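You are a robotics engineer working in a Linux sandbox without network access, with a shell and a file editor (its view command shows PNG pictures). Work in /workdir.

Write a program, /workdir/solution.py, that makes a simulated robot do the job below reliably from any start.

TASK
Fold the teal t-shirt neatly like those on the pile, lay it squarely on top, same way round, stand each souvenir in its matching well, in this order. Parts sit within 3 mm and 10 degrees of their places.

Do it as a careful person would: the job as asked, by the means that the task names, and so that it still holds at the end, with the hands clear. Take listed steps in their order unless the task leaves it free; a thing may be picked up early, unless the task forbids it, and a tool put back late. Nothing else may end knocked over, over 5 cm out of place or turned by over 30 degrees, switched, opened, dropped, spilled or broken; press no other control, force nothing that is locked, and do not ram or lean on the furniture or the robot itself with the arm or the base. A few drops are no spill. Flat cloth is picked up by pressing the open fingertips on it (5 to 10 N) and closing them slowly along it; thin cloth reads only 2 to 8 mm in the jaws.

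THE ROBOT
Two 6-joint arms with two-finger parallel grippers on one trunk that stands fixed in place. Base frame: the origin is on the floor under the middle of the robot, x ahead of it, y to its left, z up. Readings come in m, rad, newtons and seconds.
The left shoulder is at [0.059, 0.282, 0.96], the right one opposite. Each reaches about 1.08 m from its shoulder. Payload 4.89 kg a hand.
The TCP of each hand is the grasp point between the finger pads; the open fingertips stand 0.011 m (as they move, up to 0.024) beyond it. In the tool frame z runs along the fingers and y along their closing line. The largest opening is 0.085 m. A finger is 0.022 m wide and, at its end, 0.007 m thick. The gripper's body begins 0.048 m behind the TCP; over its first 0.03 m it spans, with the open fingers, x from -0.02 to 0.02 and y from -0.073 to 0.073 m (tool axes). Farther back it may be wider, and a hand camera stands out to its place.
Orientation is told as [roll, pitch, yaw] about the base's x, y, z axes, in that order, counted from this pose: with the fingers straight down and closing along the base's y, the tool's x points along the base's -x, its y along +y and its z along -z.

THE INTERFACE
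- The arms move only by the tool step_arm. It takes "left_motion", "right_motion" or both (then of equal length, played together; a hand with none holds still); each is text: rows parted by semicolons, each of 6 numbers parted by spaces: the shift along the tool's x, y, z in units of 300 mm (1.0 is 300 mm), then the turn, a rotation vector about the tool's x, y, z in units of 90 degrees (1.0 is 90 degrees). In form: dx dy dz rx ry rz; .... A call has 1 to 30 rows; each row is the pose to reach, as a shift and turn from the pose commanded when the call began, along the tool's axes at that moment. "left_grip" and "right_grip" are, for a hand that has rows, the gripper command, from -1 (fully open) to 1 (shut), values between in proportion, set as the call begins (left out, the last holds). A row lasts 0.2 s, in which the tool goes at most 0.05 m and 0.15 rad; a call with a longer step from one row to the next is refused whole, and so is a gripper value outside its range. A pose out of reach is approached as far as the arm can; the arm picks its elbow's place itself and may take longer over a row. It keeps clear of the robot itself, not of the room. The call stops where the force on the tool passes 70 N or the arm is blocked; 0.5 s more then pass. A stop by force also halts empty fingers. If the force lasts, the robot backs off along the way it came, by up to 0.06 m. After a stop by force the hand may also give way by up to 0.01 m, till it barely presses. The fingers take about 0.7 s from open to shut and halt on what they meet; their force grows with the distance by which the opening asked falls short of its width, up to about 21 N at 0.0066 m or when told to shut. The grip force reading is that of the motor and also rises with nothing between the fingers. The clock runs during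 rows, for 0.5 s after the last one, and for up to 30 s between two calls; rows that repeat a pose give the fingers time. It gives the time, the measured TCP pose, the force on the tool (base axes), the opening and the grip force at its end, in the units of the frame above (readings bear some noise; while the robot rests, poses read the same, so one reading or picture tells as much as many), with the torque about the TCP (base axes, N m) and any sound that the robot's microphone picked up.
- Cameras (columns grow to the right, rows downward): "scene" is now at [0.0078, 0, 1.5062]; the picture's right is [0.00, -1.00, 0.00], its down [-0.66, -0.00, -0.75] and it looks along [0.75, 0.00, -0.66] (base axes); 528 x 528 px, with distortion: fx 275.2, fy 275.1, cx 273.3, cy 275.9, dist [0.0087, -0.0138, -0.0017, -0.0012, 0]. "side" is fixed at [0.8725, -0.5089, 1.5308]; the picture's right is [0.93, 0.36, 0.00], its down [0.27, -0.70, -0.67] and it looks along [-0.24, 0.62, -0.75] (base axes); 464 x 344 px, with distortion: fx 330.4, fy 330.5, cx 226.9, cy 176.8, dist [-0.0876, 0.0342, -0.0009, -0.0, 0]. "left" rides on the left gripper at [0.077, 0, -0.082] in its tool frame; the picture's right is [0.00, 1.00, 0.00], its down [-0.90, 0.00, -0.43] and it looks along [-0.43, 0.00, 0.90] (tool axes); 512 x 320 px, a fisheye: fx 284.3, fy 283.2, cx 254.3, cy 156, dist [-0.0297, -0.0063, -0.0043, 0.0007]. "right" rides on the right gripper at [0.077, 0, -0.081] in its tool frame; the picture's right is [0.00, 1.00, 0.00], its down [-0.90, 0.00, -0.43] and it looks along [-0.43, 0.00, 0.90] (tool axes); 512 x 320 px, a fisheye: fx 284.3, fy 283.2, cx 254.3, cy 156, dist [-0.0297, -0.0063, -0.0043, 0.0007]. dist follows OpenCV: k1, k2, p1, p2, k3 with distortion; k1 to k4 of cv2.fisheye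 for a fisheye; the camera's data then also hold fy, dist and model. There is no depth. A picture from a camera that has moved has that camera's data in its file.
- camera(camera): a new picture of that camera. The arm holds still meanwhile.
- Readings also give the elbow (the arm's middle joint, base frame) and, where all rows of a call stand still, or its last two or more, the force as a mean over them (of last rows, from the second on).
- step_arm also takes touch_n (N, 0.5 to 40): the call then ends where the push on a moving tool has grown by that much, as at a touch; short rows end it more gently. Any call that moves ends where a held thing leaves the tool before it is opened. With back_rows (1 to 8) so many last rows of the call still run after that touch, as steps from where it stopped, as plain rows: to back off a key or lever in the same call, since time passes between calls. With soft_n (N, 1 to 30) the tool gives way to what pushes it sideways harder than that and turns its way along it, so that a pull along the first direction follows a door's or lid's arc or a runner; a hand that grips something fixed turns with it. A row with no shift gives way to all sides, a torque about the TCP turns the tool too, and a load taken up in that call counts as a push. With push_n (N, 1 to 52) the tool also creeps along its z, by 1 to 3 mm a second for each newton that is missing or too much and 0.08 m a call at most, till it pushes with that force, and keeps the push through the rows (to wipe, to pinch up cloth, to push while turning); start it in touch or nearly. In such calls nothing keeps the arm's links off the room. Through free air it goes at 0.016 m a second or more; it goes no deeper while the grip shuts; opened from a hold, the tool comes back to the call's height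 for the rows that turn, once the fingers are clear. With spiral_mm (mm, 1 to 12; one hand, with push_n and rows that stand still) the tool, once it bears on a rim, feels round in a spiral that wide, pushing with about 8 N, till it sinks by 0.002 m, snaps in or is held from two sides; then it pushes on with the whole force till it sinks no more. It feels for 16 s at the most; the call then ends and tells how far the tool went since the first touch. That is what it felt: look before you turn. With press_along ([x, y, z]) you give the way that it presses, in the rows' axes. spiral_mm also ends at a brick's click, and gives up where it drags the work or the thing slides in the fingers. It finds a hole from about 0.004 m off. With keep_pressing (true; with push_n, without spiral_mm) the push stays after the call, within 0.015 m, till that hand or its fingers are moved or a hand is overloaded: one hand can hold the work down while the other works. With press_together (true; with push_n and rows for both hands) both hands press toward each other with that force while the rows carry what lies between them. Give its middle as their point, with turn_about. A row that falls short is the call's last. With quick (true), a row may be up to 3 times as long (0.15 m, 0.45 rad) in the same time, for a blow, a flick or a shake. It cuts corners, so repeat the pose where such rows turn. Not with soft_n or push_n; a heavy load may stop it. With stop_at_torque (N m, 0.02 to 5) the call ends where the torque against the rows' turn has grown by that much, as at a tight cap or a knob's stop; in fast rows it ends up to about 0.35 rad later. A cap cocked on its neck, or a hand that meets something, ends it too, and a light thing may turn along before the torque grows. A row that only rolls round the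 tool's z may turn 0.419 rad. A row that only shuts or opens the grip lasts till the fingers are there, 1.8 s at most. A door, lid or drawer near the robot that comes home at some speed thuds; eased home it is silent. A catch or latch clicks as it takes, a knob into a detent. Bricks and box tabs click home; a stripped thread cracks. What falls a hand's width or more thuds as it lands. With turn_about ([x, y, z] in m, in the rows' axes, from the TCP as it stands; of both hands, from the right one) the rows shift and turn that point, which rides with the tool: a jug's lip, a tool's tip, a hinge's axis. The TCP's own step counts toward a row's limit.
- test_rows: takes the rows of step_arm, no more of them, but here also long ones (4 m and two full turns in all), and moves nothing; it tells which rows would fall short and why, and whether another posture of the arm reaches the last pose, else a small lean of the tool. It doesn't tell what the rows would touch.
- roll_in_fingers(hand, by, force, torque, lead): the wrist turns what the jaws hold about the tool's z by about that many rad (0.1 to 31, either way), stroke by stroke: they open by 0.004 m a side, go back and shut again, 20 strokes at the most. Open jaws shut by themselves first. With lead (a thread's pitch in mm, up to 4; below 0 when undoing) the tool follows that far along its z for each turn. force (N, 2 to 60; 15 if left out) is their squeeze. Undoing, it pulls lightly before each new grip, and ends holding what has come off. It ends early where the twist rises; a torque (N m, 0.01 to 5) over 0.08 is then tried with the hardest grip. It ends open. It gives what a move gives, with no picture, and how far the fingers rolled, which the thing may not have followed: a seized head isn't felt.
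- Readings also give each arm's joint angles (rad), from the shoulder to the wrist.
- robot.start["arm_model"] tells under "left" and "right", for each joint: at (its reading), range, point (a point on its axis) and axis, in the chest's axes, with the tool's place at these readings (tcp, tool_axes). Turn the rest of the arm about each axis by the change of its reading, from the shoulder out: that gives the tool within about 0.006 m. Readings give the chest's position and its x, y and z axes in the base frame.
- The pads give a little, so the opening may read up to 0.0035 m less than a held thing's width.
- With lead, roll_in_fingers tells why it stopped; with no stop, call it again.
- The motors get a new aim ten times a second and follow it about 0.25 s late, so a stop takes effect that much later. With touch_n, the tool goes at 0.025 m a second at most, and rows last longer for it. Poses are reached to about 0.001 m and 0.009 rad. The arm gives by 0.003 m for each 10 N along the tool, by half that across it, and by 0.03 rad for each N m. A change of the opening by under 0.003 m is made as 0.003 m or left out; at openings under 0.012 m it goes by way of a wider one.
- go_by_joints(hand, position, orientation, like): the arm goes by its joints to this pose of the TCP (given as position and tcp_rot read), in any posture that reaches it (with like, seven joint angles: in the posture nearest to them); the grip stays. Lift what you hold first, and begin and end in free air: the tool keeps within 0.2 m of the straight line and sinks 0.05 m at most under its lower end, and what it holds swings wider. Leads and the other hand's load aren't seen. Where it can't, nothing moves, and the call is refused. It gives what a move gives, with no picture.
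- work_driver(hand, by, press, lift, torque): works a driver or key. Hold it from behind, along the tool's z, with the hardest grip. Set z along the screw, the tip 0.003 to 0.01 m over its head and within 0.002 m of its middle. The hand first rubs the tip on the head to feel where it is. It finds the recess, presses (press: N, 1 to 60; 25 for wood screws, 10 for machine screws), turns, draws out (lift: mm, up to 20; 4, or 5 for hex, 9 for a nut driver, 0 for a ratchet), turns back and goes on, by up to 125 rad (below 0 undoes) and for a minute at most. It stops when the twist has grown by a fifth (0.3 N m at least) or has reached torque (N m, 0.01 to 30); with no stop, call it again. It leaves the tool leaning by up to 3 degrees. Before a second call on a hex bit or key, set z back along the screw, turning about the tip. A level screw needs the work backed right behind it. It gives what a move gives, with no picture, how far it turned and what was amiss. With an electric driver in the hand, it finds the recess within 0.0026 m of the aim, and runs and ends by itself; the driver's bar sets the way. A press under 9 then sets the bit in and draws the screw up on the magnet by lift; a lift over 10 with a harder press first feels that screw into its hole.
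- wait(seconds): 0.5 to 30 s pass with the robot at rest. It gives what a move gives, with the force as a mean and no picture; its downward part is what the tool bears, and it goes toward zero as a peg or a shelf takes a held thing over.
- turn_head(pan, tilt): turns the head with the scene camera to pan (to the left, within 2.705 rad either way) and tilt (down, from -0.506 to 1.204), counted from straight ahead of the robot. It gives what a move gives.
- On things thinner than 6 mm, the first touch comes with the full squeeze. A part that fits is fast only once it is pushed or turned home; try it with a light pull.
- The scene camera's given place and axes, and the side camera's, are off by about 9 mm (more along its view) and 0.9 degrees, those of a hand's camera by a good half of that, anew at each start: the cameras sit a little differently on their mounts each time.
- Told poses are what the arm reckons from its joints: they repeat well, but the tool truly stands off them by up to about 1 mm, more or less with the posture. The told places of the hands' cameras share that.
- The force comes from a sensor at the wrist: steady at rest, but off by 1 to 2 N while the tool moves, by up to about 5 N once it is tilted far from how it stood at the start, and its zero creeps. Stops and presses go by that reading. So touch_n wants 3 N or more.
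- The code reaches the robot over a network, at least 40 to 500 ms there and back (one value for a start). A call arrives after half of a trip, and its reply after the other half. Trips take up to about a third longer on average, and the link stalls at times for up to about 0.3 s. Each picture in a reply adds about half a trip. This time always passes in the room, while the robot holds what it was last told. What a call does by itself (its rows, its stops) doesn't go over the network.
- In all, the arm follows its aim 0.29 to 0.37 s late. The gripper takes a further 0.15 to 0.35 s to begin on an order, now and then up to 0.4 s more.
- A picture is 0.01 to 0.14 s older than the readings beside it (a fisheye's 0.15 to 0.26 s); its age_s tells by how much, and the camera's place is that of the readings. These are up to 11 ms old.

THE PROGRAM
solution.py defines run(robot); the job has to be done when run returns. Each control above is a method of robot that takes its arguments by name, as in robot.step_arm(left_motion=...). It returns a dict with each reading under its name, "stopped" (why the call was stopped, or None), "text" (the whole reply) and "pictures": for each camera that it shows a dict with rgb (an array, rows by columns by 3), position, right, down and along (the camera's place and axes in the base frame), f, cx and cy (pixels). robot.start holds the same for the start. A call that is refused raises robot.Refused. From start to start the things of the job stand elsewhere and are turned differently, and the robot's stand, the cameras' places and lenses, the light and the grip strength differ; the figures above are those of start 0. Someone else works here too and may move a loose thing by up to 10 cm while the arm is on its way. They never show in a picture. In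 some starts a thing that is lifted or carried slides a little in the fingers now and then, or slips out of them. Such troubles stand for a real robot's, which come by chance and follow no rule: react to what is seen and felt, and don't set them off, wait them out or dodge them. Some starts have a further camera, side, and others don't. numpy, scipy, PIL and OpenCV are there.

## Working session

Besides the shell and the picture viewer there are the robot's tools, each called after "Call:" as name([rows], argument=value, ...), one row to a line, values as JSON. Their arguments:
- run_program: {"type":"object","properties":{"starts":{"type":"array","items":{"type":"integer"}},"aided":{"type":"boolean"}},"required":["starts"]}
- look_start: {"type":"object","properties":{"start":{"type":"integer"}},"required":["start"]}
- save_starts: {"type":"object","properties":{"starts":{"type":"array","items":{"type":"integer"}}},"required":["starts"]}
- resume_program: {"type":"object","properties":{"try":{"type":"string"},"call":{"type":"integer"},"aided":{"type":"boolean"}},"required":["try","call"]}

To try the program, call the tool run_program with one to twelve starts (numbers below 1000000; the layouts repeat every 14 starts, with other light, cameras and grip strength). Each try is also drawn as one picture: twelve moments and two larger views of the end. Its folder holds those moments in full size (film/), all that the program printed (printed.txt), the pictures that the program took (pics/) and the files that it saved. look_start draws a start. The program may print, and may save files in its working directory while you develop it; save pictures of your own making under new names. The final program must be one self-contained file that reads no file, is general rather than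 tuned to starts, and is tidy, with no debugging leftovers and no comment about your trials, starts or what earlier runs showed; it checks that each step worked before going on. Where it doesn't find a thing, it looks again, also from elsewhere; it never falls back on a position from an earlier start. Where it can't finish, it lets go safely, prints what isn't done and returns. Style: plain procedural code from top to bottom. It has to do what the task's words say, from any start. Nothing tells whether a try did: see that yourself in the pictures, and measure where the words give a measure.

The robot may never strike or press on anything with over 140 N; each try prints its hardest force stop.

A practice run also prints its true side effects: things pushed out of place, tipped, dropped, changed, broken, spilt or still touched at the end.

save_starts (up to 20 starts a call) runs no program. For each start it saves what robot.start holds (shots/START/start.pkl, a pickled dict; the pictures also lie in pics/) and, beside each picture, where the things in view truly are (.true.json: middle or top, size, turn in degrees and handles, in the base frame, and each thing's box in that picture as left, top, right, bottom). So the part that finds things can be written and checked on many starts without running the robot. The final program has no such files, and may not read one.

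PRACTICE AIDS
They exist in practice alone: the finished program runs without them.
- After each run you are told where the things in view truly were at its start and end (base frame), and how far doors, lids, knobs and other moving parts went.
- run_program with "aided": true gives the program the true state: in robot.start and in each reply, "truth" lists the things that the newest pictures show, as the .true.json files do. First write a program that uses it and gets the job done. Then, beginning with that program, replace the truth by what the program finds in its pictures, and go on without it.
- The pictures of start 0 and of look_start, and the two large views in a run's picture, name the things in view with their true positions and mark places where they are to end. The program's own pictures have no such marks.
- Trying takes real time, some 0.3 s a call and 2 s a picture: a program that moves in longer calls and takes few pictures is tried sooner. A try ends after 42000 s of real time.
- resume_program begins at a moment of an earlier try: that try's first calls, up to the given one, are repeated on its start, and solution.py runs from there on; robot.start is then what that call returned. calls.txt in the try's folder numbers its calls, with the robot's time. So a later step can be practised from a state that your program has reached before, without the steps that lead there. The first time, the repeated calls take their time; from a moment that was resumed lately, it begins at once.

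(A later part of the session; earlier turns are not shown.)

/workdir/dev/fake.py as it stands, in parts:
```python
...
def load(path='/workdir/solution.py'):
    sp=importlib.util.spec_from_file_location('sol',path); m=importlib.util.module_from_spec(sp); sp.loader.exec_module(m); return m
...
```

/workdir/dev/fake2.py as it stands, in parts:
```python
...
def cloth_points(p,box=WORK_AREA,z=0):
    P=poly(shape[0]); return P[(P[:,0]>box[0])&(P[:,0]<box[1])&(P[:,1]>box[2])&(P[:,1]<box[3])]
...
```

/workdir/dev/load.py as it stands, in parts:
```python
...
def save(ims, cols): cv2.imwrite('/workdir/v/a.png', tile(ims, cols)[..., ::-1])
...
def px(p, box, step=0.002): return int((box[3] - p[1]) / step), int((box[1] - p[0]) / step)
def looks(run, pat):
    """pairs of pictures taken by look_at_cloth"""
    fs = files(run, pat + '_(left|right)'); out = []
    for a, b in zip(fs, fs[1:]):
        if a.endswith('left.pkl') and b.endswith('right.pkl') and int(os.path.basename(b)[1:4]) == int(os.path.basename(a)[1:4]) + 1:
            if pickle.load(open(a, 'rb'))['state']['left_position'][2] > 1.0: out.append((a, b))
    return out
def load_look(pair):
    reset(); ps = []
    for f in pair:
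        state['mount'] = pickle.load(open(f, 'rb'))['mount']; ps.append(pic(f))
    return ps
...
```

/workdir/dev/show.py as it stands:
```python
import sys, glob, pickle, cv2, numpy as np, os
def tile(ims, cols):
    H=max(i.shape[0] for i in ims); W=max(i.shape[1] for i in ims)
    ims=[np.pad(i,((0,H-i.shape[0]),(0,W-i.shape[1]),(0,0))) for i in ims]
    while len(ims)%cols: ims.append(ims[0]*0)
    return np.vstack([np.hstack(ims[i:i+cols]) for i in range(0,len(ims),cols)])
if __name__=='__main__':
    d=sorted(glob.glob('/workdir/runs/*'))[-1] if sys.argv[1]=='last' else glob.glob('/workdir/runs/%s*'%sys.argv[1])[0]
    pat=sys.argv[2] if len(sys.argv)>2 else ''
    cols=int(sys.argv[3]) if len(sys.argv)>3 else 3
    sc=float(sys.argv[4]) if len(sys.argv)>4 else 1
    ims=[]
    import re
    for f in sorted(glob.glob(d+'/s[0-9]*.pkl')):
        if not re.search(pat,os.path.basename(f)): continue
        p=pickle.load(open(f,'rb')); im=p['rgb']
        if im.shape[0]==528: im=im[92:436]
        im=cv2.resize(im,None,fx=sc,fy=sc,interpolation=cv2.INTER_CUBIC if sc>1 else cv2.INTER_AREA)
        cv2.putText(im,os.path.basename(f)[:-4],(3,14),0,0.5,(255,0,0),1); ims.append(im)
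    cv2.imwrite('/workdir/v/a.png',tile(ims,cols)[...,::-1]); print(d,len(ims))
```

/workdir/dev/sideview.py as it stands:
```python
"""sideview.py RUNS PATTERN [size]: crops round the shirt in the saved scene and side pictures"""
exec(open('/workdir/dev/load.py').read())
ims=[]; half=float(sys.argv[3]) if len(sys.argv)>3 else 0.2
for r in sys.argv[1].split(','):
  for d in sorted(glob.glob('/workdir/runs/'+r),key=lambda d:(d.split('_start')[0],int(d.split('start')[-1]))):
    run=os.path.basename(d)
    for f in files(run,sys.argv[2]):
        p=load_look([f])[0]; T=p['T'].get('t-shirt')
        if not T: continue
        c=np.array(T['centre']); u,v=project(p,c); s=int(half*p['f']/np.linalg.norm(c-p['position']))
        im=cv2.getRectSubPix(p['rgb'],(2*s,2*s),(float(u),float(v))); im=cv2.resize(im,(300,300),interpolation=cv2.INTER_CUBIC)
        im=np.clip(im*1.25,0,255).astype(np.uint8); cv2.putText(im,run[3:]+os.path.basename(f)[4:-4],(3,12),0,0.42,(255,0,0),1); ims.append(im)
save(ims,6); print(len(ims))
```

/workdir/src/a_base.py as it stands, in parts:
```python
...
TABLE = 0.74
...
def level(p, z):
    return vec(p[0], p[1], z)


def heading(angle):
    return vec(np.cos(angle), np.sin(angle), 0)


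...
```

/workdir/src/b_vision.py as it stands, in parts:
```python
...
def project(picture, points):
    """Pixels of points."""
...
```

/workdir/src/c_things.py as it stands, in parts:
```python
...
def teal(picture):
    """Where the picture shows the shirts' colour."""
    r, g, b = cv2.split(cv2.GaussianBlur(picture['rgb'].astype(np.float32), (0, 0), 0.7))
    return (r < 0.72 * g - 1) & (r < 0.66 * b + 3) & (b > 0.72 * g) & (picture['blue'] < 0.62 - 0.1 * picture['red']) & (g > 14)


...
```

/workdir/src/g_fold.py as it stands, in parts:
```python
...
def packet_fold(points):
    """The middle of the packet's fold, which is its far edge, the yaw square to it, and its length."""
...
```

View /workdir/v/a.png

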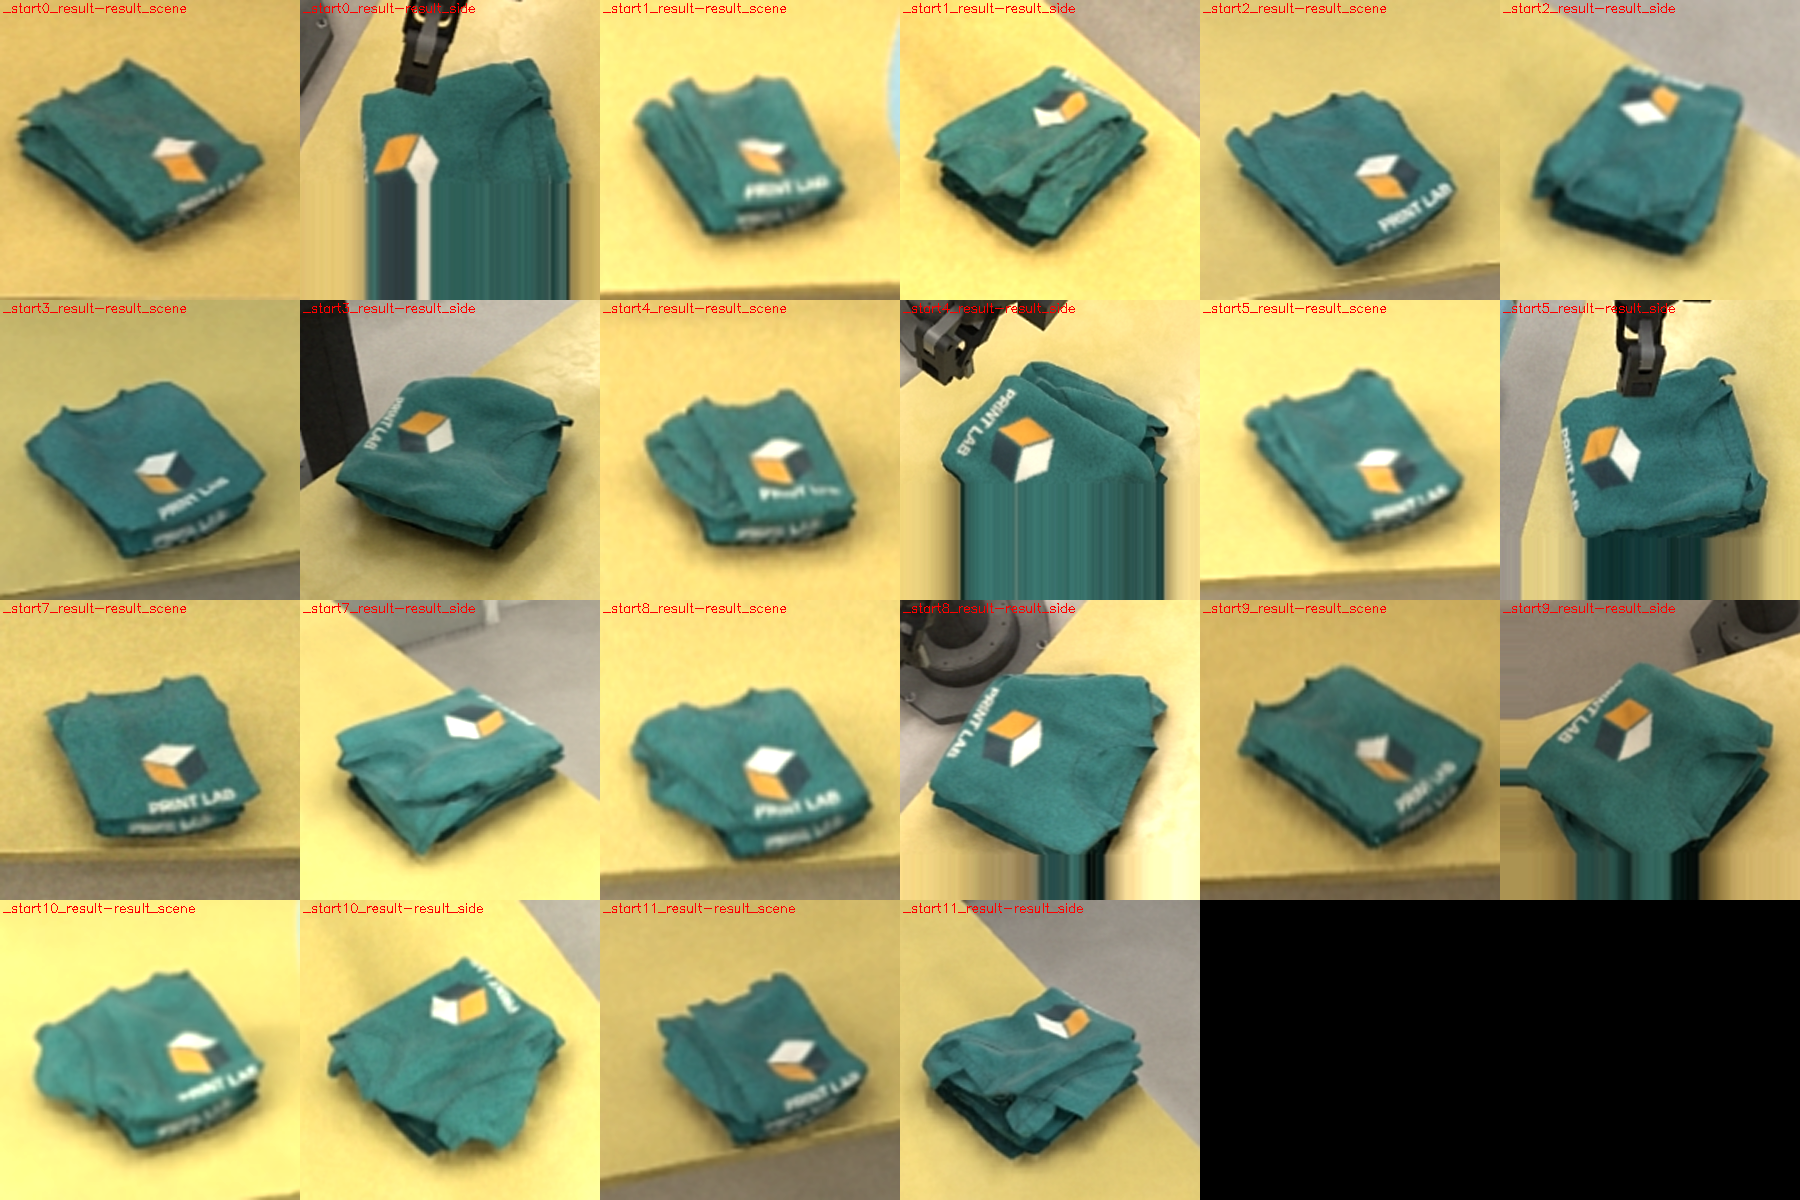

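```bash
cd /workdir && python3 dev/sideview.py '018_*' 'over_(side|scene)' 0.22; python3 - <<'E'
import pickle,glob
p=pickle.load(open(glob.glob('/workdir/runs/018_start9/*result-result_scene.pkl')[0],'rb'))
for t in p['truth']:
    if 'shirt' in t['name']: print(t)
E
cat src/f_cloth.py
```

```text
22
{'name': 'teal t-shirt', 'centre': [0.72, -0.281, 0.797], 'corners': [[0.73, -0.124, 0.779], [0.582, -0.266, 0.8], [0.705, -0.428, 0.803], [0.872, -0.311, 0.765]], 'top_z': 0.826, 'own_corners': [[0.755, -0.138, 0.77], [0.869, -0.306, 0.774], [0.774, -0.269, 0.794], [0.745, -0.245, 0.806]], 'lies_open': 0.3, 'neck': [0.811, -0.198, 0.788]}
{'name': 'folded teal t-shirt', 'centre': [0.722, -0.283, 0.771], 'size': [0.215, 0.244, 0.021], 'yaw': -55.0, 'tilt': 0, 'foot_top_z': [0.761, 0.781]}
{'name': 'folded teal t-shirt', 'centre': [0.733, -0.282, 0.75], 'size': [0.215, 0.244, 0.021], 'yaw': -57.0, 'tilt': 0, 'foot_top_z': [0.738, 0.762]}

# ---------------------------------------------------------------- seeing and holding cloth

MIDDLE = -0.02
WORK_AREA = (0.46, 1.16, -0.34, 0.4)


def cloth_points(pictures, box=WORK_AREA, z=TABLE + 0.003):
    """The places that the shirt covers, each judged by the picture that sees it best."""
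    votes = 0
    for picture in pictures:
        bare = (np.abs(picture['red']) < 0.15) & (np.abs(picture['blue']) < 0.25) & (picture['light'] > -1.0)
        view, places = top_view(picture, teal(picture) - 1.0 * bare, box, 0.002, z)
        votes = votes + view / np.linalg.norm(places - picture['position'], axis=-1) ** 6
    patches = blobs(morph(morph(votes > 0, cv2.MORPH_CLOSE, 3), cv2.MORPH_OPEN, 3), 100)
    if not patches:
        raise Setback('the shirt is not in view')
    return places[binary_fill_holes(patches[0])] * [1, 1, 0]


def look_at_cloth(x=0.78, y=MIDDLE):
    """Pictures from both hands, side by side above a place."""
    travel({hand: within_reach(hand, (vec(x, y + SIDE[hand] * 0.15, 1.07), down(-SIDE[hand] * np.pi / 2, -0.08)))
            for hand in HANDS}, settle=2)
    return [photo(hand) for hand in HANDS]


def corner(points, way):
    """The cloth's farthest tip along a direction, and the direction from there into the cloth."""
    apart = np.linalg.norm(points - points[np.argmax(points @ way)], axis=1)
    tip = points[(apart < 0.015) & (points @ way > (points @ way).max() - 0.002)].mean(axis=0)
    return tip, unit(points[apart < 0.045].mean(axis=0) - tip)


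def holds(hand):
    return 0.0008 < opening(hand) < 0.02


def tips(hand):
    p, axes = aim(hand)
    return p + axes[:, 2] * tip_depth(0)


def pinch_pose(hand, spot, across, gap, least=0.0):
    """The pose with the open fingertips on a spot, closing across a direction as nearly as the arm's reach allows."""
    out = outward(hand, spot)
    for share, tilt in product((1, 0.7, 0.4, 0), np.arange(least, 0.9, 0.04)):
        yaw = out + wrap(bearing(across) - out, np.pi) * share
        tip = level(spot, TABLE + 0.011 * np.sin(tilt)) + heading(yaw) * min(0.03 * tilt, 0.007)
        p, axes = tips_at(tip, down(yaw, tilt), gap)
        if reachable(hand, p, axes) and reachable(hand, p + UP * 0.04, axes):
            return p, axes
    raise Setback('the shirt is out of reach')


def hover(poses, gap):
    above = {hand: (p + UP * 0.04, axes) for hand, (p, axes) in poses.items()}
    if not travel(above, 0.85, {hand: gap for hand in poses}, settle=2):
        raise Setback('the arms were held up')


def pinch(poses):
    """From just above, press the open fingertips on the cloth, close them and lift. Returns the hands that missed."""
    free = {hand: force(hand)[2] for hand in poses}
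    move({hand: [(p + UP * z, axes) for z in (0.012, 0.004, -0.0007)] for hand, (p, axes) in poses.items()}, 0.15, settle=1)
    for _ in range(4):
        push = {hand: force(hand)[2] - free[hand] for hand in poses}
        log('press', np.array(list(push.values())), np.array([1000 * (aim(h)[0][2] - poses[h][0][2]) for h in push]))  #D
        if all(5 < value < 11 for value in push.values()):
            break
        move({hand: (aim(hand)[0] + UP * (push[hand] - 7.5) * 0.00035, aim(hand)[1]) for hand in poses}, settle=1)
    for rows in (3, 2, 2):
        grip({hand: 0.0 for hand in poses}, rows)
        log('closed', {h: (opening(h), float(force(h)[2]), state['reading'][h + '_gripper_force']) for h in poses})  #D
        if all(opening(hand) < 0.007 for hand in poses):
            break
    move({hand: (aim(hand)[0] + UP * 0.015, aim(hand)[1]) for hand in poses}, 0.1)
    log('lifted', {h: opening(h) for h in poses})  #D
    return [hand for hand in poses if not holds(hand)]


def pinch_corners(corners, bite=0.014, gap=0.045):
    """Pinch tips of the cloth (hand -> tip and inward direction), each after a look from close by."""
    for attempt in range(3):
        hover({hand: pinch_pose(hand, tip + inward * bite, inward, gap) for hand, (tip, inward) in corners.items()}, gap)
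        poses = {}
        for hand, (tip, inward) in corners.items():
            box = tip[0] - 0.07, tip[0] + 0.07, tip[1] - 0.07, tip[1] + 0.07
            tip = corner(cloth_points([photo(hand)], box), -inward)[0]
            log('corner', hand, corners[hand][0], tip, inward); true_corner(tip)  #D
            corners[hand] = tip, inward
            poses[hand] = pinch_pose(hand, tip + inward * (bite + 0.005 * attempt), inward, gap)
        corners = {hand: corners[hand] for hand in pinch(poses)}
        if not corners:
            return
    raise Setback('cannot pinch the shirt')


def tipped(hand, tip, axes):
    """The pose with the shut fingertips at a place, tilted away from the arm's base as far as the reach needs."""
    for _ in range(20):
        if posture(hand, *tips_at(tip, axes))[0] > 0.803:
            axes = spin(heading(outward(hand, tip) - np.pi / 2) * 0.03) @ axes
    return tips_at(tip, axes)


def held_at(hand, tip, yaw, tilt):
    """The pose with the shut fingertips at a place, tilted at least so far and as far as the reach needs."""
    while tilt < 1.3 and posture(hand, *tips_at(tip, down(yaw, tilt)))[0] > 0.803:
        tilt += 0.03
    return tips_at(tip, down(yaw, tilt))


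def both(x, height, width, inward, tilt, y=MIDDLE):
    """Poses of both hands abreast, turned toward each other."""
    return {hand: held_at(hand, vec(x, y + SIDE[hand] * width / 2, TABLE + height), -SIDE[hand] * inward, tilt) for hand in HANDS}


def haul(steps, speed=0.22, settle=0):
    """Move hands that hold cloth through steps (hand -> pose), and check that they still hold it."""
    done = move({hand: [step[hand] for step in steps] for hand in steps[0]}, speed, 0.7, settle=settle)
    if not all(holds(hand) for hand in steps[0]):
        raise Setback('the shirt slipped out')
    if not done:
        raise Setback('the arms were held up')


def release(hands, gap=0.04):
    """Open the fingers and lift them off the cloth."""
    grip({hand: gap for hand in hands}, 2)
    move({hand: (aim(hand)[0] + UP * 0.03 - aim(hand)[1][:, 2] * 0.03, aim(hand)[1]) for hand in hands}, 0.15)


def draw_taut(x, height, least, most, inward, tilt):
    """Hold the shirt up and draw the hands apart till it pulls. Returns a width with a little slack."""
    haul([both(x, height, least, inward, tilt)], settle=2)
    log('before taut', least, force('left'), force('right'))  #D
    move(both(x, height, most, inward, tilt), 0.025, touch_n=3)
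    log('taut', dist(tips('left'), tips('right')), force('left'), force('right'), opening('left'), opening('right'))  #D
    return dist(tips('left'), tips('right')) - 0.012


def lay_away(length, end, width, inward):
    """Lay the shirt, hanging so long, on the table while the hands move away to x = end."""
    start = end - length - 0.03
    haul([both(start, length + 0.04, width, inward, 0.6)], settle=3)
    haul([both(start + length * share, length * (1 - share) + 0.03, width, inward, 0.6 - 0.3 * share) for share in (0, 0.5, 0.8, 1)]
         + [both(end, 0.014, width, inward, 0.3)], 0.2)


# ---------------------------------------------------------------- opening the shirt out

def pick_up(ways):
    """Pinch with the right hand the first tip of the shirt that it reaches, looking along these headings."""
    points = cloth_points(look_at_cloth(y=-0.1), (0.5, 1.16, -0.4, 0.4))
    for way in ways:
        tip, inward = corner(points, heading(way))
        if dist(tip, arm_base('right')) < 1.0 and tip[0] > state['near'] + 0.02:
            make_way('right')
            return pinch_corners({'right': (tip, inward)}, 0.02)
    raise Setback('the shirt is out of reach')


def string_out():
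    """Hang the shirt from the right hand and lay it from right to left like a rope. Returns its two ends."""
    make_way('right')
    lift = held_at('right', level(tips('right'), TABLE + 0.25), 0.6, 0.5)
    haul([{'right': lift}, {'right': held_at('right', vec(0.78, -0.29, TABLE + 0.62), 0.6, 0.9)}], 0.24, settle=4)
    rope = [(vec(0.78, -0.29, 0.57), 0.9), (vec(0.81, -0.03, 0.3), 0.7), (vec(0.83, 0.22, 0.04), 0.4), (vec(0.83, 0.25, 0.014), 0.4)]
    haul([{'right': held_at('right', tip + UP * TABLE, 0.7, tilt)} for tip, tilt in rope], 0.24)
    release(['right'])
    travel({'right': (vec(0.78, MIDDLE - 0.15, 1.07), down(1.2))})
    points = cloth_points(look_at_cloth())
    return {'left': corner(points, LEFT), 'right': corner(points, heading(-1.15))}


def near_corners(points):
    return {hand: corner(points, unit(LEFT * SIDE[hand] - AHEAD)) for hand in HANDS}


def shows_hem(points):
    """Whether the cloth ends toward the robot in a straight edge between two square corners, as wide as the hem."""
    left, right = (tip for tip, _ in near_corners(points).values())
    across, half = unit(left - right), dist(left, right) / 2
    aside, inward = np.abs((points - (left + right) / 2) @ across), (points - left) @ np.cross(across, UP)
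    band = inward < 0.13
    inside = band & (inward > -0.02) & (aside < half + 0.035)
    filled, stray = (inside & (aside < half)).sum() * 0.002 ** 2 / (0.26 * half), (band & ~inside).sum() * 0.002 ** 2
    log('hem?', 2 * half, filled, stray * 1e4)  #D
    return 0.14 < half < 0.185 and filled > 0.9 and stray < 0.0009


def shows_print(pictures, corners):
    """Whether the shirt, spread out with its hem at these corners, lies face up."""
    left, right = (tip for tip, _ in corners.values())
    across = unit(left - right)
    aside, inward = np.mgrid[-0.08:0.08:0.002, 0.19:0.33:0.002][..., None]
    places = level((left + right) / 2, TABLE + 0.004) + aside * across + inward * np.cross(across, UP)
    for picture in pictures:
        pixels = project(picture, places)
        red = sample(picture['rgb'][..., 0], pixels)
        if np.mean((red > 2.2 * np.median(red) + 20) & (sample(picture['blue'], pixels) > 0.2)) > 0.006:
            return True
    return False


def take_hem(side):
    """Lift the shirt by its tip on this side, lay it out by two tips till its hem shows, and hold it up by the hem.

    Returns how far apart the hands are.
    """
    pick_up(side * np.radians([90, 135, 180, -135, -90]))
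    corners = string_out()
    for _ in range(3):
        apart = dist(corners['left'][0], corners['right'][0])
        log('tips', apart)  #D
        pinch_corners(corners, 0.018)
        width = draw_taut(0.78, 0.39, min(apart, 0.53) - 0.03, 0.58, 1.0, 0.5)
        if width < 0.42:
            break
        DEV['tag'] = 'spread'  #D
        lay_away(0.35, state['near'] + 0.42, width, 0.6)
        release(HANDS)
        pictures = look_at_cloth()
        points = cloth_points(pictures)
        corners = near_corners(points)
        if shows_hem(points):
            if not shows_print(pictures, corners):
                raise Setback('the shirt lies the wrong way up')
            apart = dist(corners['left'][0], corners['right'][0])
            DEV['tag'] = 'hem'  #D
            pinch_corners(corners)
            haul([both(0.76, 0.25, apart - 0.035, 0.7, 0.4)])
            return draw_taut(0.7, 0.53, apart - 0.035, 0.34, 0.7, 0.7)
        other = min(HANDS, key=lambda hand: (corners[hand][0] - LEFT * MIDDLE) @ (LEFT * SIDE[hand] - AHEAD))
        corners[other] = corner(points, LEFT * SIDE[other])
    raise Setback('the shirt stays tangled')


def put_down():
    """Lower whatever the hands hold onto the middle of the table and let go."""
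    hands = [hand for hand in HANDS if holds(hand)]
    steps = [both(0.8, height, 0.26, 0.6, 0.6) for height in (0.35, 0.05)]
    if hands:
        move({hand: [raised(hand, aim(hand), TABLE + 0.35)] + [step[hand] for step in steps] for hand in hands})
    release(HANDS)
```

View /workdir/v/a.png

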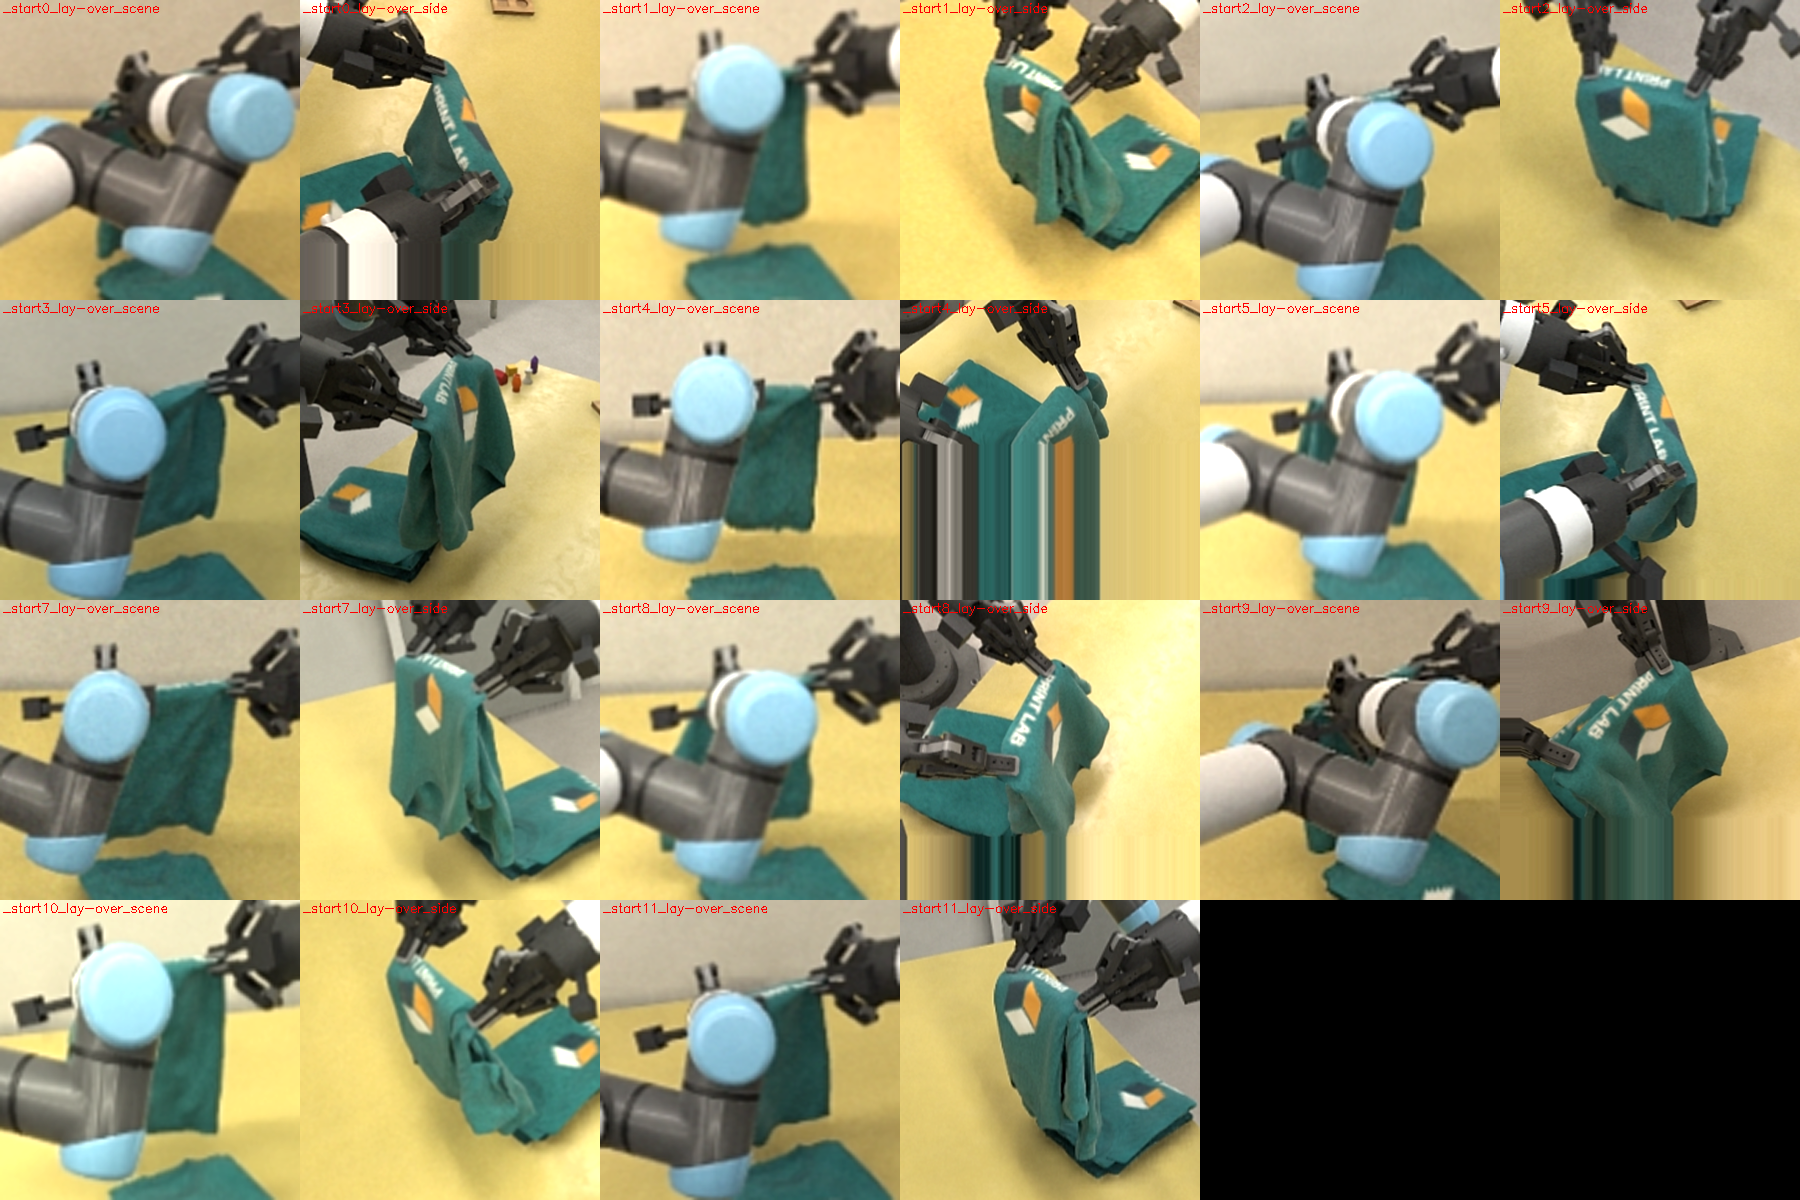

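```bash
cd /workdir
cat > dev/zoom.py <<'E'
"""zoom.py RUNS PATTERN BOX STEP COLS [slice]: top views from the single best hand picture, contrast raised"""
exec(open('/workdir/dev/load.py').read())
box=eval(sys.argv[3]); step=float(sys.argv[4]); ims=[]
for r in sys.argv[1].split(','):
    for d in sorted(glob.glob('/workdir/runs/'+r),key=lambda d:(d.split('_start')[0],int(d.split('start')[-1]))):
        L=looks(os.path.basename(d),sys.argv[2])
        if len(sys.argv)>6: L=eval('L['+sys.argv[6]+']')
        for pair in L:
            ps=load_look(pair); p=ps[0]; x=np.arange(box[1],box[0],-step); y=np.arange(box[3],box[2],-step)
            P=np.stack(np.broadcast_arrays(x[:,None],y[None],TABLE+0.01),-1); uv=project(p,P).astype(np.float32)
            g=cv2.remap(cv2.GaussianBlur(p['rgb'][...,1],(0,0),0.6),uv[...,0],uv[...,1],cv2.INTER_CUBIC).astype(float)
            m=cv2.remap(teal(p).astype(np.uint8),uv[...,0],uv[...,1],0)>0; med=np.median(g[m])
            im=np.repeat(np.clip(140+(g/med-1)*330,0,255).astype(np.uint8)[...,None],3,2)
            T=p['T'].get('t-shirt')
            if T:
                for i,c in enumerate(T['own_corners']+[T['neck']]): cv2.putText(im,'0123n'[i],tuple(np.array(px(c,box,step))+(-4,4)),0,0.5,(255,0,0),1)
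            cv2.putText(im,p['file'].split('start')[-1][:-9],(3,12),0,0.42,(255,0,0),1); ims.append(im)
save(ims,int(sys.argv[5])); print(len(ims))
E
python3 dev/zoom.py '018_start1,018_start5,018_start7' 'sides|half' '(0.58,1.12,-0.24,0.22)' 0.0011 4
```

```text
12
```

View /workdir/v/a.png

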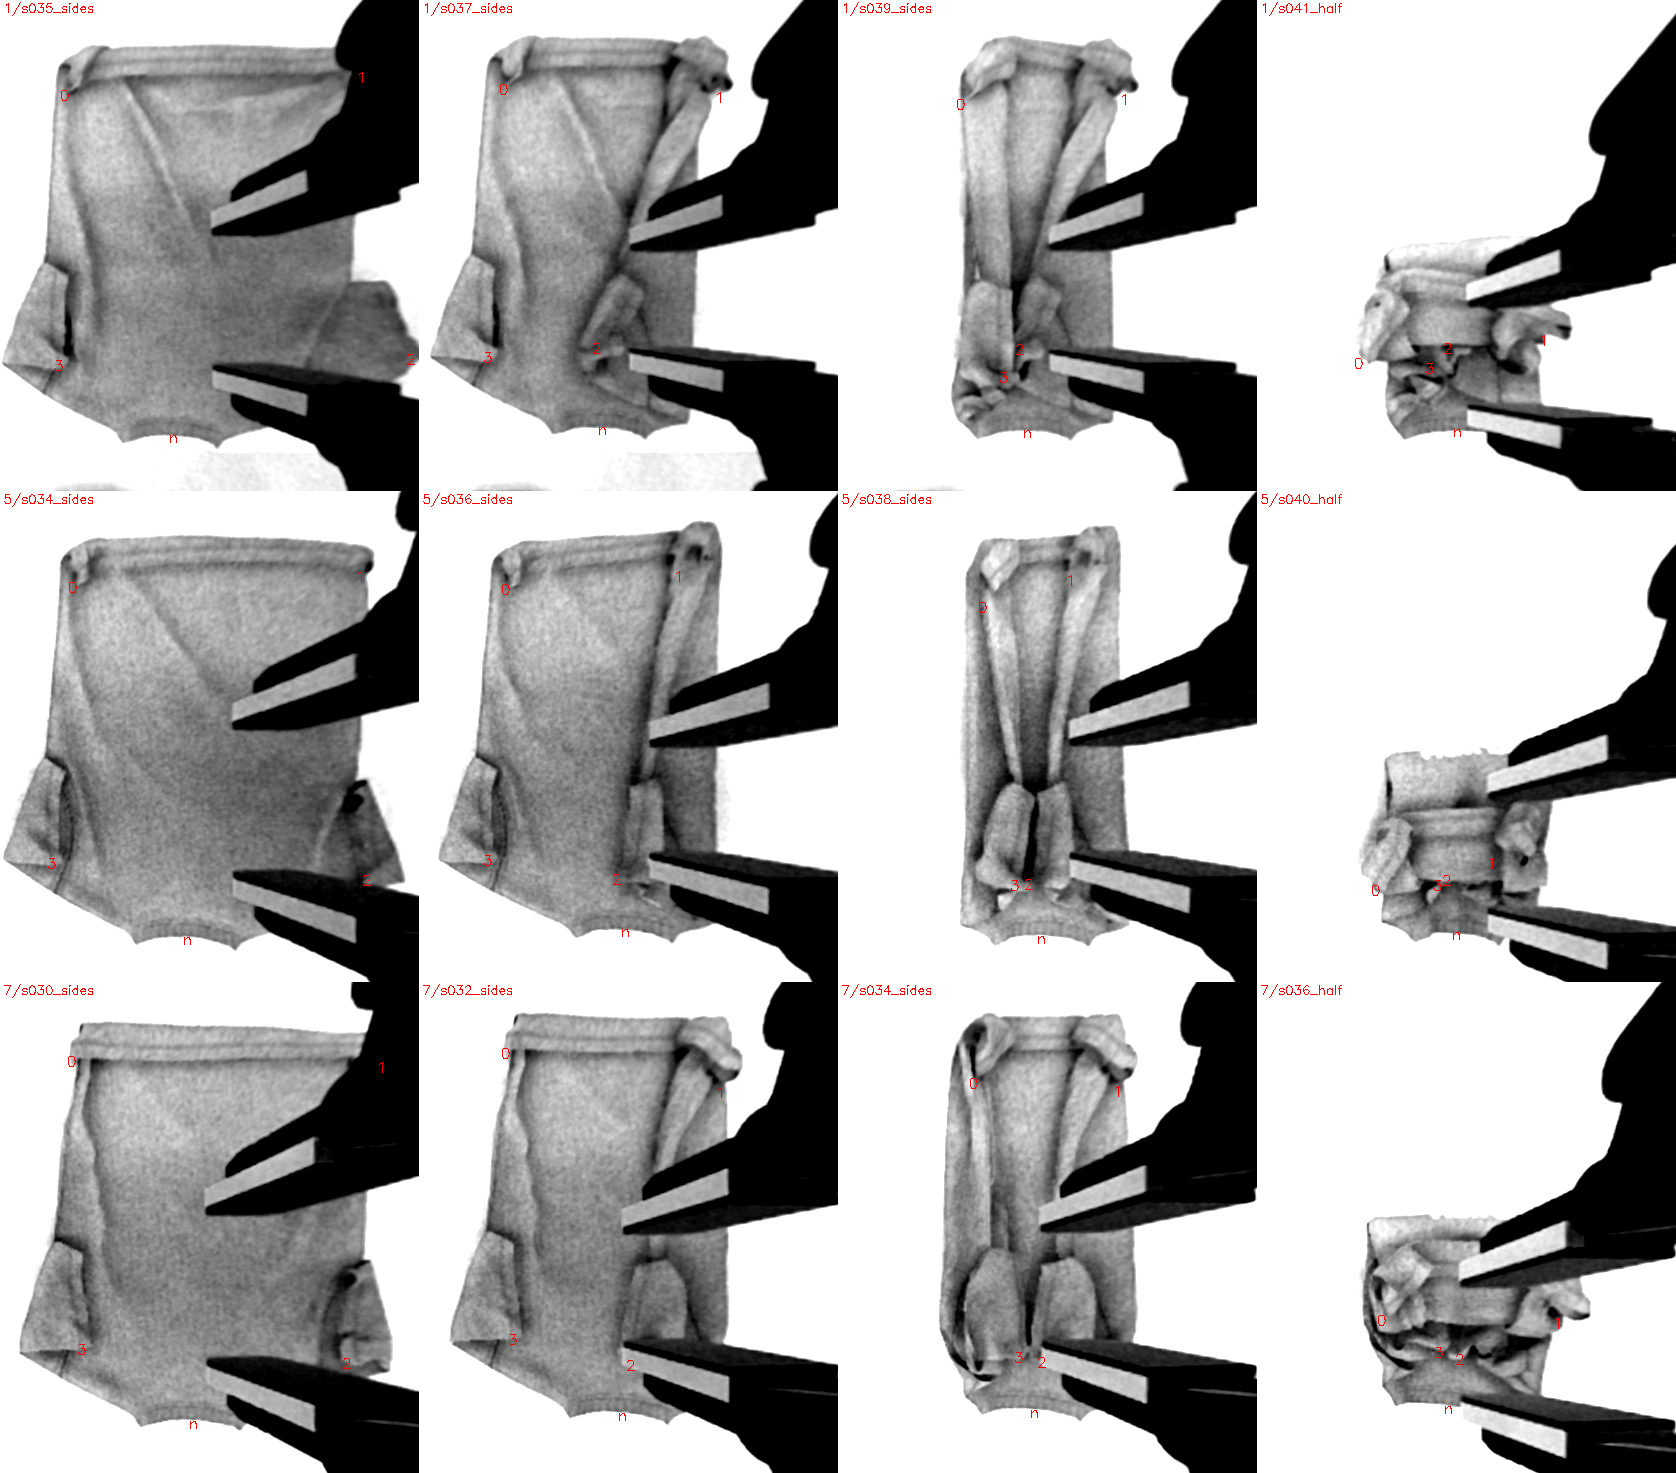

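```bash
cd /workdir && cat src/e_pile.py && cat > dev/drift.py <<'E'
exec(open('/workdir/dev/load.py').read())
for d in sorted(glob.glob('/workdir/runs/'+sys.argv[1]),key=lambda d:int(d.split('start')[-1])):
    run=os.path.basename(d); L=looks(run,'sides|half'); out=[]
    for pair in L:
        ps=load_look(pair); T=ps[0]['T']['t-shirt']; out.append(np.array(T['neck'][:2]))
    pts=cloth_points(ps,z=TABLE+0.012); fold,yaw,w=packet_fold(pts); n=level(out[-1],0)-fold
    print(run[4:], 'neck y',[round(o[1],3) for o in out],'x',[round(o[0],3) for o in out],'in fold frame',round(-n@heading(yaw),3),round(n@heading(yaw+np.pi/2),3), 'top', T['top_z'])
E
python3 dev/drift.py '018_*' | sed 's/np.float64//g; s/[()]//g'
```

```text
# ---------------------------------------------------------------- the pile

# A folded shirt from its fold to its collar and across. The pile's yaw is the way that the collars point.
FOLDED, PILE_TOP = (0.244, 0.215), TABLE + 0.041
FOLDED_OUTLINE = ((0.108, 0), (0.108, 0.087), (0.083, 0.102), (0, 0.103), (-0.102, 0.092), (-0.112, 0))


def find_pile(picture):
    """The pile's (x, y, yaw) or None, and whether all of it is in view. The print shows on top, toward the fold."""
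    cloth, top = teal(picture), state['top']
    cloth[cloth] = on_level(picture, pixels_of(cloth), TABLE + 0.015)[:, 1] < state['border']
    shape = [(x, side * y, z) for x, y in FOLDED_OUTLINE for side in (-1, 1) for z in (0.02, top - TABLE - 0.01)]
    along, across = np.mgrid[-0.08:0.08:0.003, -0.07:0.07:0.003]
    for patch in blobs(morph(cloth, cv2.MORPH_OPEN, 5), 2500)[:3]:
        misfit, where = fit_silhouette(picture, patch, shape, TABLE, np.arange(8) * np.pi / 4)
        printed = 1 - sample(cloth, project(picture, placed(np.stack([along, across, 0 * along], -1), where, top - 0.01)))
        log('pile fit', misfit, vec(*where), printed.mean(), at_border(patch))  #D
        if 'home' in state and misfit < (0.0055 if top == PILE_TOP else 0.02):
            yaw = state['pile'][2] + wrap(where[2] - state['pile'][2], np.pi / 2)
        elif misfit < 0.0055 and printed.mean() > 0.05:
            quarters = np.round(bearing([(printed * along).sum(), (printed * across).sum()]) / (np.pi / 2))
            yaw = wrap(where[2] + (quarters + 2) * np.pi / 2)
        else:
            continue
        return vec(*fit_silhouette(picture, patch, shape, TABLE, [yaw])[1]), not at_border(patch)
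    return None, False


def look_at_pile():
    """Measure the pile from above its last known place, or else look for it along the table."""
    for place in (state.get('pile', (0.82, -0.6)), (0.75, -0.7), (0.8, -0.35), (0.9, -0.6)):
        for _ in range(3):
            view = looking_at('right', level(place, state['top']), 0.4, aside=0.38)
            travel({'left': rest_pose('left'), 'right': view}, 0.95, {'right': WIDE}, settle=2)
            where, whole = find_pile(photo('right'))
            if where is None:
                break
            state['pile'] = where
            compare('pile')  #D
            if whole and dist(where, place) < 0.07:
                return where
            place = where
    raise Setback('cannot find the pile')


def plan_shove(goal, face):
    """A push on one side of the pile along an arc toward the goal: the pile's way, the tool's and the opening; or None.

    Two fingertips bear on the lowest shirt, off the middle by as much as the arc's slant and turn ask for.
    For more reach they come closer together and the tool leans over sideways.
    """
    here, half = state['pile'], FOLDED[face % 2] / 2 - 0.011
    turn, facing = wrap(goal[2] - here[2]), here[2] + face * np.pi / 2
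    off = wrap(bearing(goal - here) - facing - turn / 2)
    slant = np.clip(off, -0.45, 0.45)
    length = max(dist(here, goal) * np.cos(off - slant) / np.sinc(turn / 2 / np.pi), 0.2 * abs(turn), 0.005)
    aside = -half * np.tan(slant) - 0.0077 * turn / length
    way = np.cumsum([here] + [(heading(facing + slant + turn * (k + 0.5) / 6) * length + UP * turn) / 6 for k in range(6)], axis=0)
    for (gap, roll), side, lean, flip in product(((WIDE, 0), (0.06, 0.07), (0.04, 0.13), (0.025, 0.22), (0.014, 0.35)),
                                                 (1, -1), (0.35, 0.25, 0.15), (0, np.pi)):
        poses = []
        for k, back in [(0, 0.03)] + [(k, 0) for k in range(7)]:
            ahead = heading(facing + turn * k / 6)
            tip = (level(way[k], TABLE + 0.0025 + 0.011 * np.sin(lean) + roll * (gap / 2 + 0.007))
                   - ahead * (half + back + 0.011) + np.cross(UP, ahead) * np.clip(aside, gap / 2 - 0.098, 0.098 - gap / 2))
            poses.append(tips_at(tip, spin(ahead * roll * side) @ down(bearing(ahead) + flip, lean * np.cos(flip)), gap))
        if all(reachable('right', *pose, 0.808) for pose in poses) and np.ptp([posture('right', *pose)[3] for pose in poses]) < 3:
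            return way, poses, gap
    return None


def shove_pile(goals):
    """Push the pile toward the easiest of these (x, y, yaw) and measure it again."""
    here, plans = state['pile'], []
    for (rank, goal), face in product(enumerate(goals), range(4)):
        plan = plan_shove(goal, face) if (goal - here) @ heading(goal[2] + face * np.pi / 2) > -0.01 else None
        if plan and dist(plan[0][-1], goal) < 0.75 * dist(here, goal) + 0.2 * abs(wrap(goal[2] - here[2])):
            plans.append((dist(plan[0][-1], goal) - 0.2 * plan[2] + 0.0005 * rank, len(plans), plan))
    if not plans:
        raise Setback('cannot reach the pile')
    make_way('right')
    way, poses, gap = min(plans)[2]
    steps = 6 if gap > 0.05 else sum(dist(here, place) < 0.09 for place in way[:-1])
    log('shove', here, 'end', way[-1], 'gap', gap, 'steps', steps)  #D
    travel({'right': tipped('right', poses[0][0] + poses[0][1][:, 2] * tip_depth(0) + UP * 0.09, poses[0][1])}, 0.87, {'right': gap})
    if move({'right': poses[0]}) and move({'right': poses[1:steps + 2]}, 0.1, 0.4):
        state['pile'] = way[steps]
    log('shoved', force('right'))  #D
    move({'right': (aim('right')[0] + unit(poses[steps][0] - poses[steps + 1][0]) * 0.02, aim('right')[1])})
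    move({'right': tipped('right', tips('right') + UP * 0.09, aim('right')[1])})
    look_at_pile()
    log('shove error', state['pile'] - way[steps], [(t['centre'], t['yaw']) for t in DEV['last'] if 'folded' in t['name']])  #D


def return_pile():
    """Push the pile back to where it was."""
    for _ in range(7):
        if dist(state['pile'], state['home']) < 0.02 and abs(wrap(state['pile'][2] - state['home'][2])) < 0.17:
            return
        shove_pile([state['home']])
    raise Setback('the pile is not back in its place')
start0 neck y [0.011, 0.01, -0.004, -0.009] x [0.634, 0.635, 0.626, 0.633] in fold frame 0.188 -0.007 top 0.805
start1 neck y [0.03, 0.019, 0.013, 0.001] x [0.638, 0.647, 0.643, 0.644] in fold frame 0.206 0.017 top 0.808
start2 neck y [0.015, 0.006, -0.003, -0.001] x [0.611, 0.615, 0.621, 0.62] in fold frame 0.212 -0.012 top 0.82
start3 neck y [0.019, 0.016, 0.009, 0.011] x [0.636, 0.635, 0.626, 0.628] in fold frame 0.215 -0.006 top 0.8
start4 neck y [0.035, 0.023, 0.012, 0.017] x [0.613, 0.619, 0.617, 0.619] in fold frame 0.221 0.009 top 0.815
start5 neck y [0.015, -0.006, -0.003, 0.002] x [0.626, 0.634, 0.627, 0.631] in fold frame 0.199 0.013 top 0.807
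start6 neck y [0.018, 0.021, 0.016, 0.009] x [0.655, 0.654, 0.645, 0.642] in fold frame 0.211 0.011 top 0.821
start7 neck y [0.008, -0.003, 0.005, 0.01] x [0.633, 0.642, 0.645, 0.65] in fold frame 0.21 0.007 top 0.809
start8 neck y [0.009, 0.014, 0.016, -0.007] x [0.609, 0.615, 0.623, 0.613] in fold frame 0.216 0.0 top 0.81
start9 neck y [0.005, 0.005, -0.006, -0.013] x [0.642, 0.639, 0.632, 0.625] in fold frame 0.209 0.013 top 0.804
start10 neck y [0.025, 0.011, 0.001, -0.006] x [0.624, 0.632, 0.632, 0.627] in fold frame 0.205 -0.02 top 0.818
start11 neck y [0.039, 0.023, 0.015, 0.012] x [0.607, 0.617, 0.609, 0.611] in fold frame 0.194 -0.021 top 0.815
```

```bash
cd /workdir; cat dev/main_full.py; cat src/z_dev.py | head -120
```

```text
LP = [0.5346, 0.6668, 0.5821, 0.556, 0.683, 0.5193, 0.5957, 0.5092, 0.6646, 0.629, 0.5397, 0.6048]
def variants():
    k = int(np.argmin(np.abs(np.array(LP) - state['robot'].start['left_position'][0])))
    DEV.update(drag=k % 2, tuck=k % 3 == 0); log('variant', k, DEV['drag'], DEV['tuck'])
_run = run
def run(robot):
    try: _run(robot); print('t', state['reading']['t'], state['seated'])
    except Exception as e:
        log(traceback.format_exc()); print('CRASH', DEV['tag'], repr(e))


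# ---------------------------------------------------------------- dev hooks
import pickle, time, traceback
DEV = dict(n=0, tag='', truth={}, t0=time.time())
def log(*a):
    with open('log.txt', 'a') as f: print('[%.1f|%d]' % (state['reading']['t'], time.time() - DEV['t0']), *[np.round(x, 4).tolist() if isinstance(x, (np.ndarray, float, np.floating)) else x for x in a], file=f)
def tag(t):
    DEV['tag'] = t; log('==', t)
def check_reply(r, paths, done):
    keys = ('_mean force', '_position', '_tcp_rot', '_force', '_torque', '_width', '_joint', '_elbow', 'chest', 'head pan', 'joints allow')
    nt = [l for l in r['text'].split('\n') if not (any(k in l[:26] for k in keys) or l.startswith('t: '))]
    for h, p in paths.items():
        e, a = np.linalg.norm(measured(h)[0] - p[-1][0]), angle_between(measured(h)[1], p[-1][1])
        if done and (e > 0.005 or a > 0.04): log('   off', h, e, a, force(h))
    if nt or r['stopped'] or not done: log('   !!', done, (r['stopped'] or '')[:90], [x[:170] for x in nt if x != r['stopped']])
_call = call
def call(control, **arguments):
    r = _call(control, **arguments)
    if control == 'camera':
        DEV['last'] = r.get('truth') or []
        DEV['truth'].update({(t['name'].split()[-1] if 'folded' not in t['name'] else 'pile'): t for t in DEV['last'][::-1]})
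    return r
def keep(camera, picture):
    DEV['n'] += 1
    pickle.dump(dict(picture, truth=DEV['last'], mount=dict(state['mount']), state={k: v for k, v in state['reading'].items() if k not in ('pictures', 'truth', 'text', 'arm_model')}), open('s%03d_%s_%s.pkl' % (DEV['n'], DEV['tag'], camera), 'wb'))
def compare(name):
    t = DEV['truth'].get(name); w = state[name]['where'] if name in SOUVENIRS else state[name]
    extra = ['misfit %.2f' % (state[name]['misfit'] * 1000), '' if state[name]['rest'] is UPRIGHT else 'LYING'] if name in SOUVENIRS else []
    if t and name == 'pile': t = max([x for x in DEV['last'] if 'folded' in x['name']] or [t], key=lambda x: x['centre'][2])
    if t: log('  see', name, w, 'err', np.round((w[:2] - t['centre'][:2]) * 1000, 1), round(float(np.degrees(wrap(w[2] - np.radians(t.get('yaw', 0)), np.pi / 2))), 1), 'tilt', t.get('tilt'), *extra)
    else: log('  see', name, w, *extra)
def inspect(hand, name):
    photo(hand); t, s = DEV['truth'].get(name), DEV['truth'].get('stand')
    if t and s:
        w = placed(vec(*SOUVENIRS[name]['well'], 0), vec(*s['centre'][:2], np.radians(s['yaw'])), 0)
        log('  true', name, np.array(t['centre']) - w, t.get('yaw'), s['yaw'], 'tilt', t.get('tilt'), 'in tool', measured(hand)[1].T @ (t['centre'] - measured(hand)[0]))
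def views(t):
    old = DEV['tag']; DEV['tag'] = old + '-' + t
    photo('scene'); s = DEV['truth'].get('t-shirt') or {}
    if DEV.get('side', True):
        try: photo('side')
        except Exception: DEV['side'] = False
    log('  view', t, {k: v for k, v in s.items() if k in ('own_corners', 'neck', 'size', 'centre', 'top_z', 'lies_open', 'yaw')})
    DEV['tag'] = old
def true_corner(p):
    s = DEV['truth'].get('t-shirt')
    if s and 'own_corners' in s:
        C = np.array(s['own_corners']); i = int(np.argmin(np.hypot(*(C[:, :2] - p[:2]).T))); log('  nearest corner', i, C[i] - p)
```

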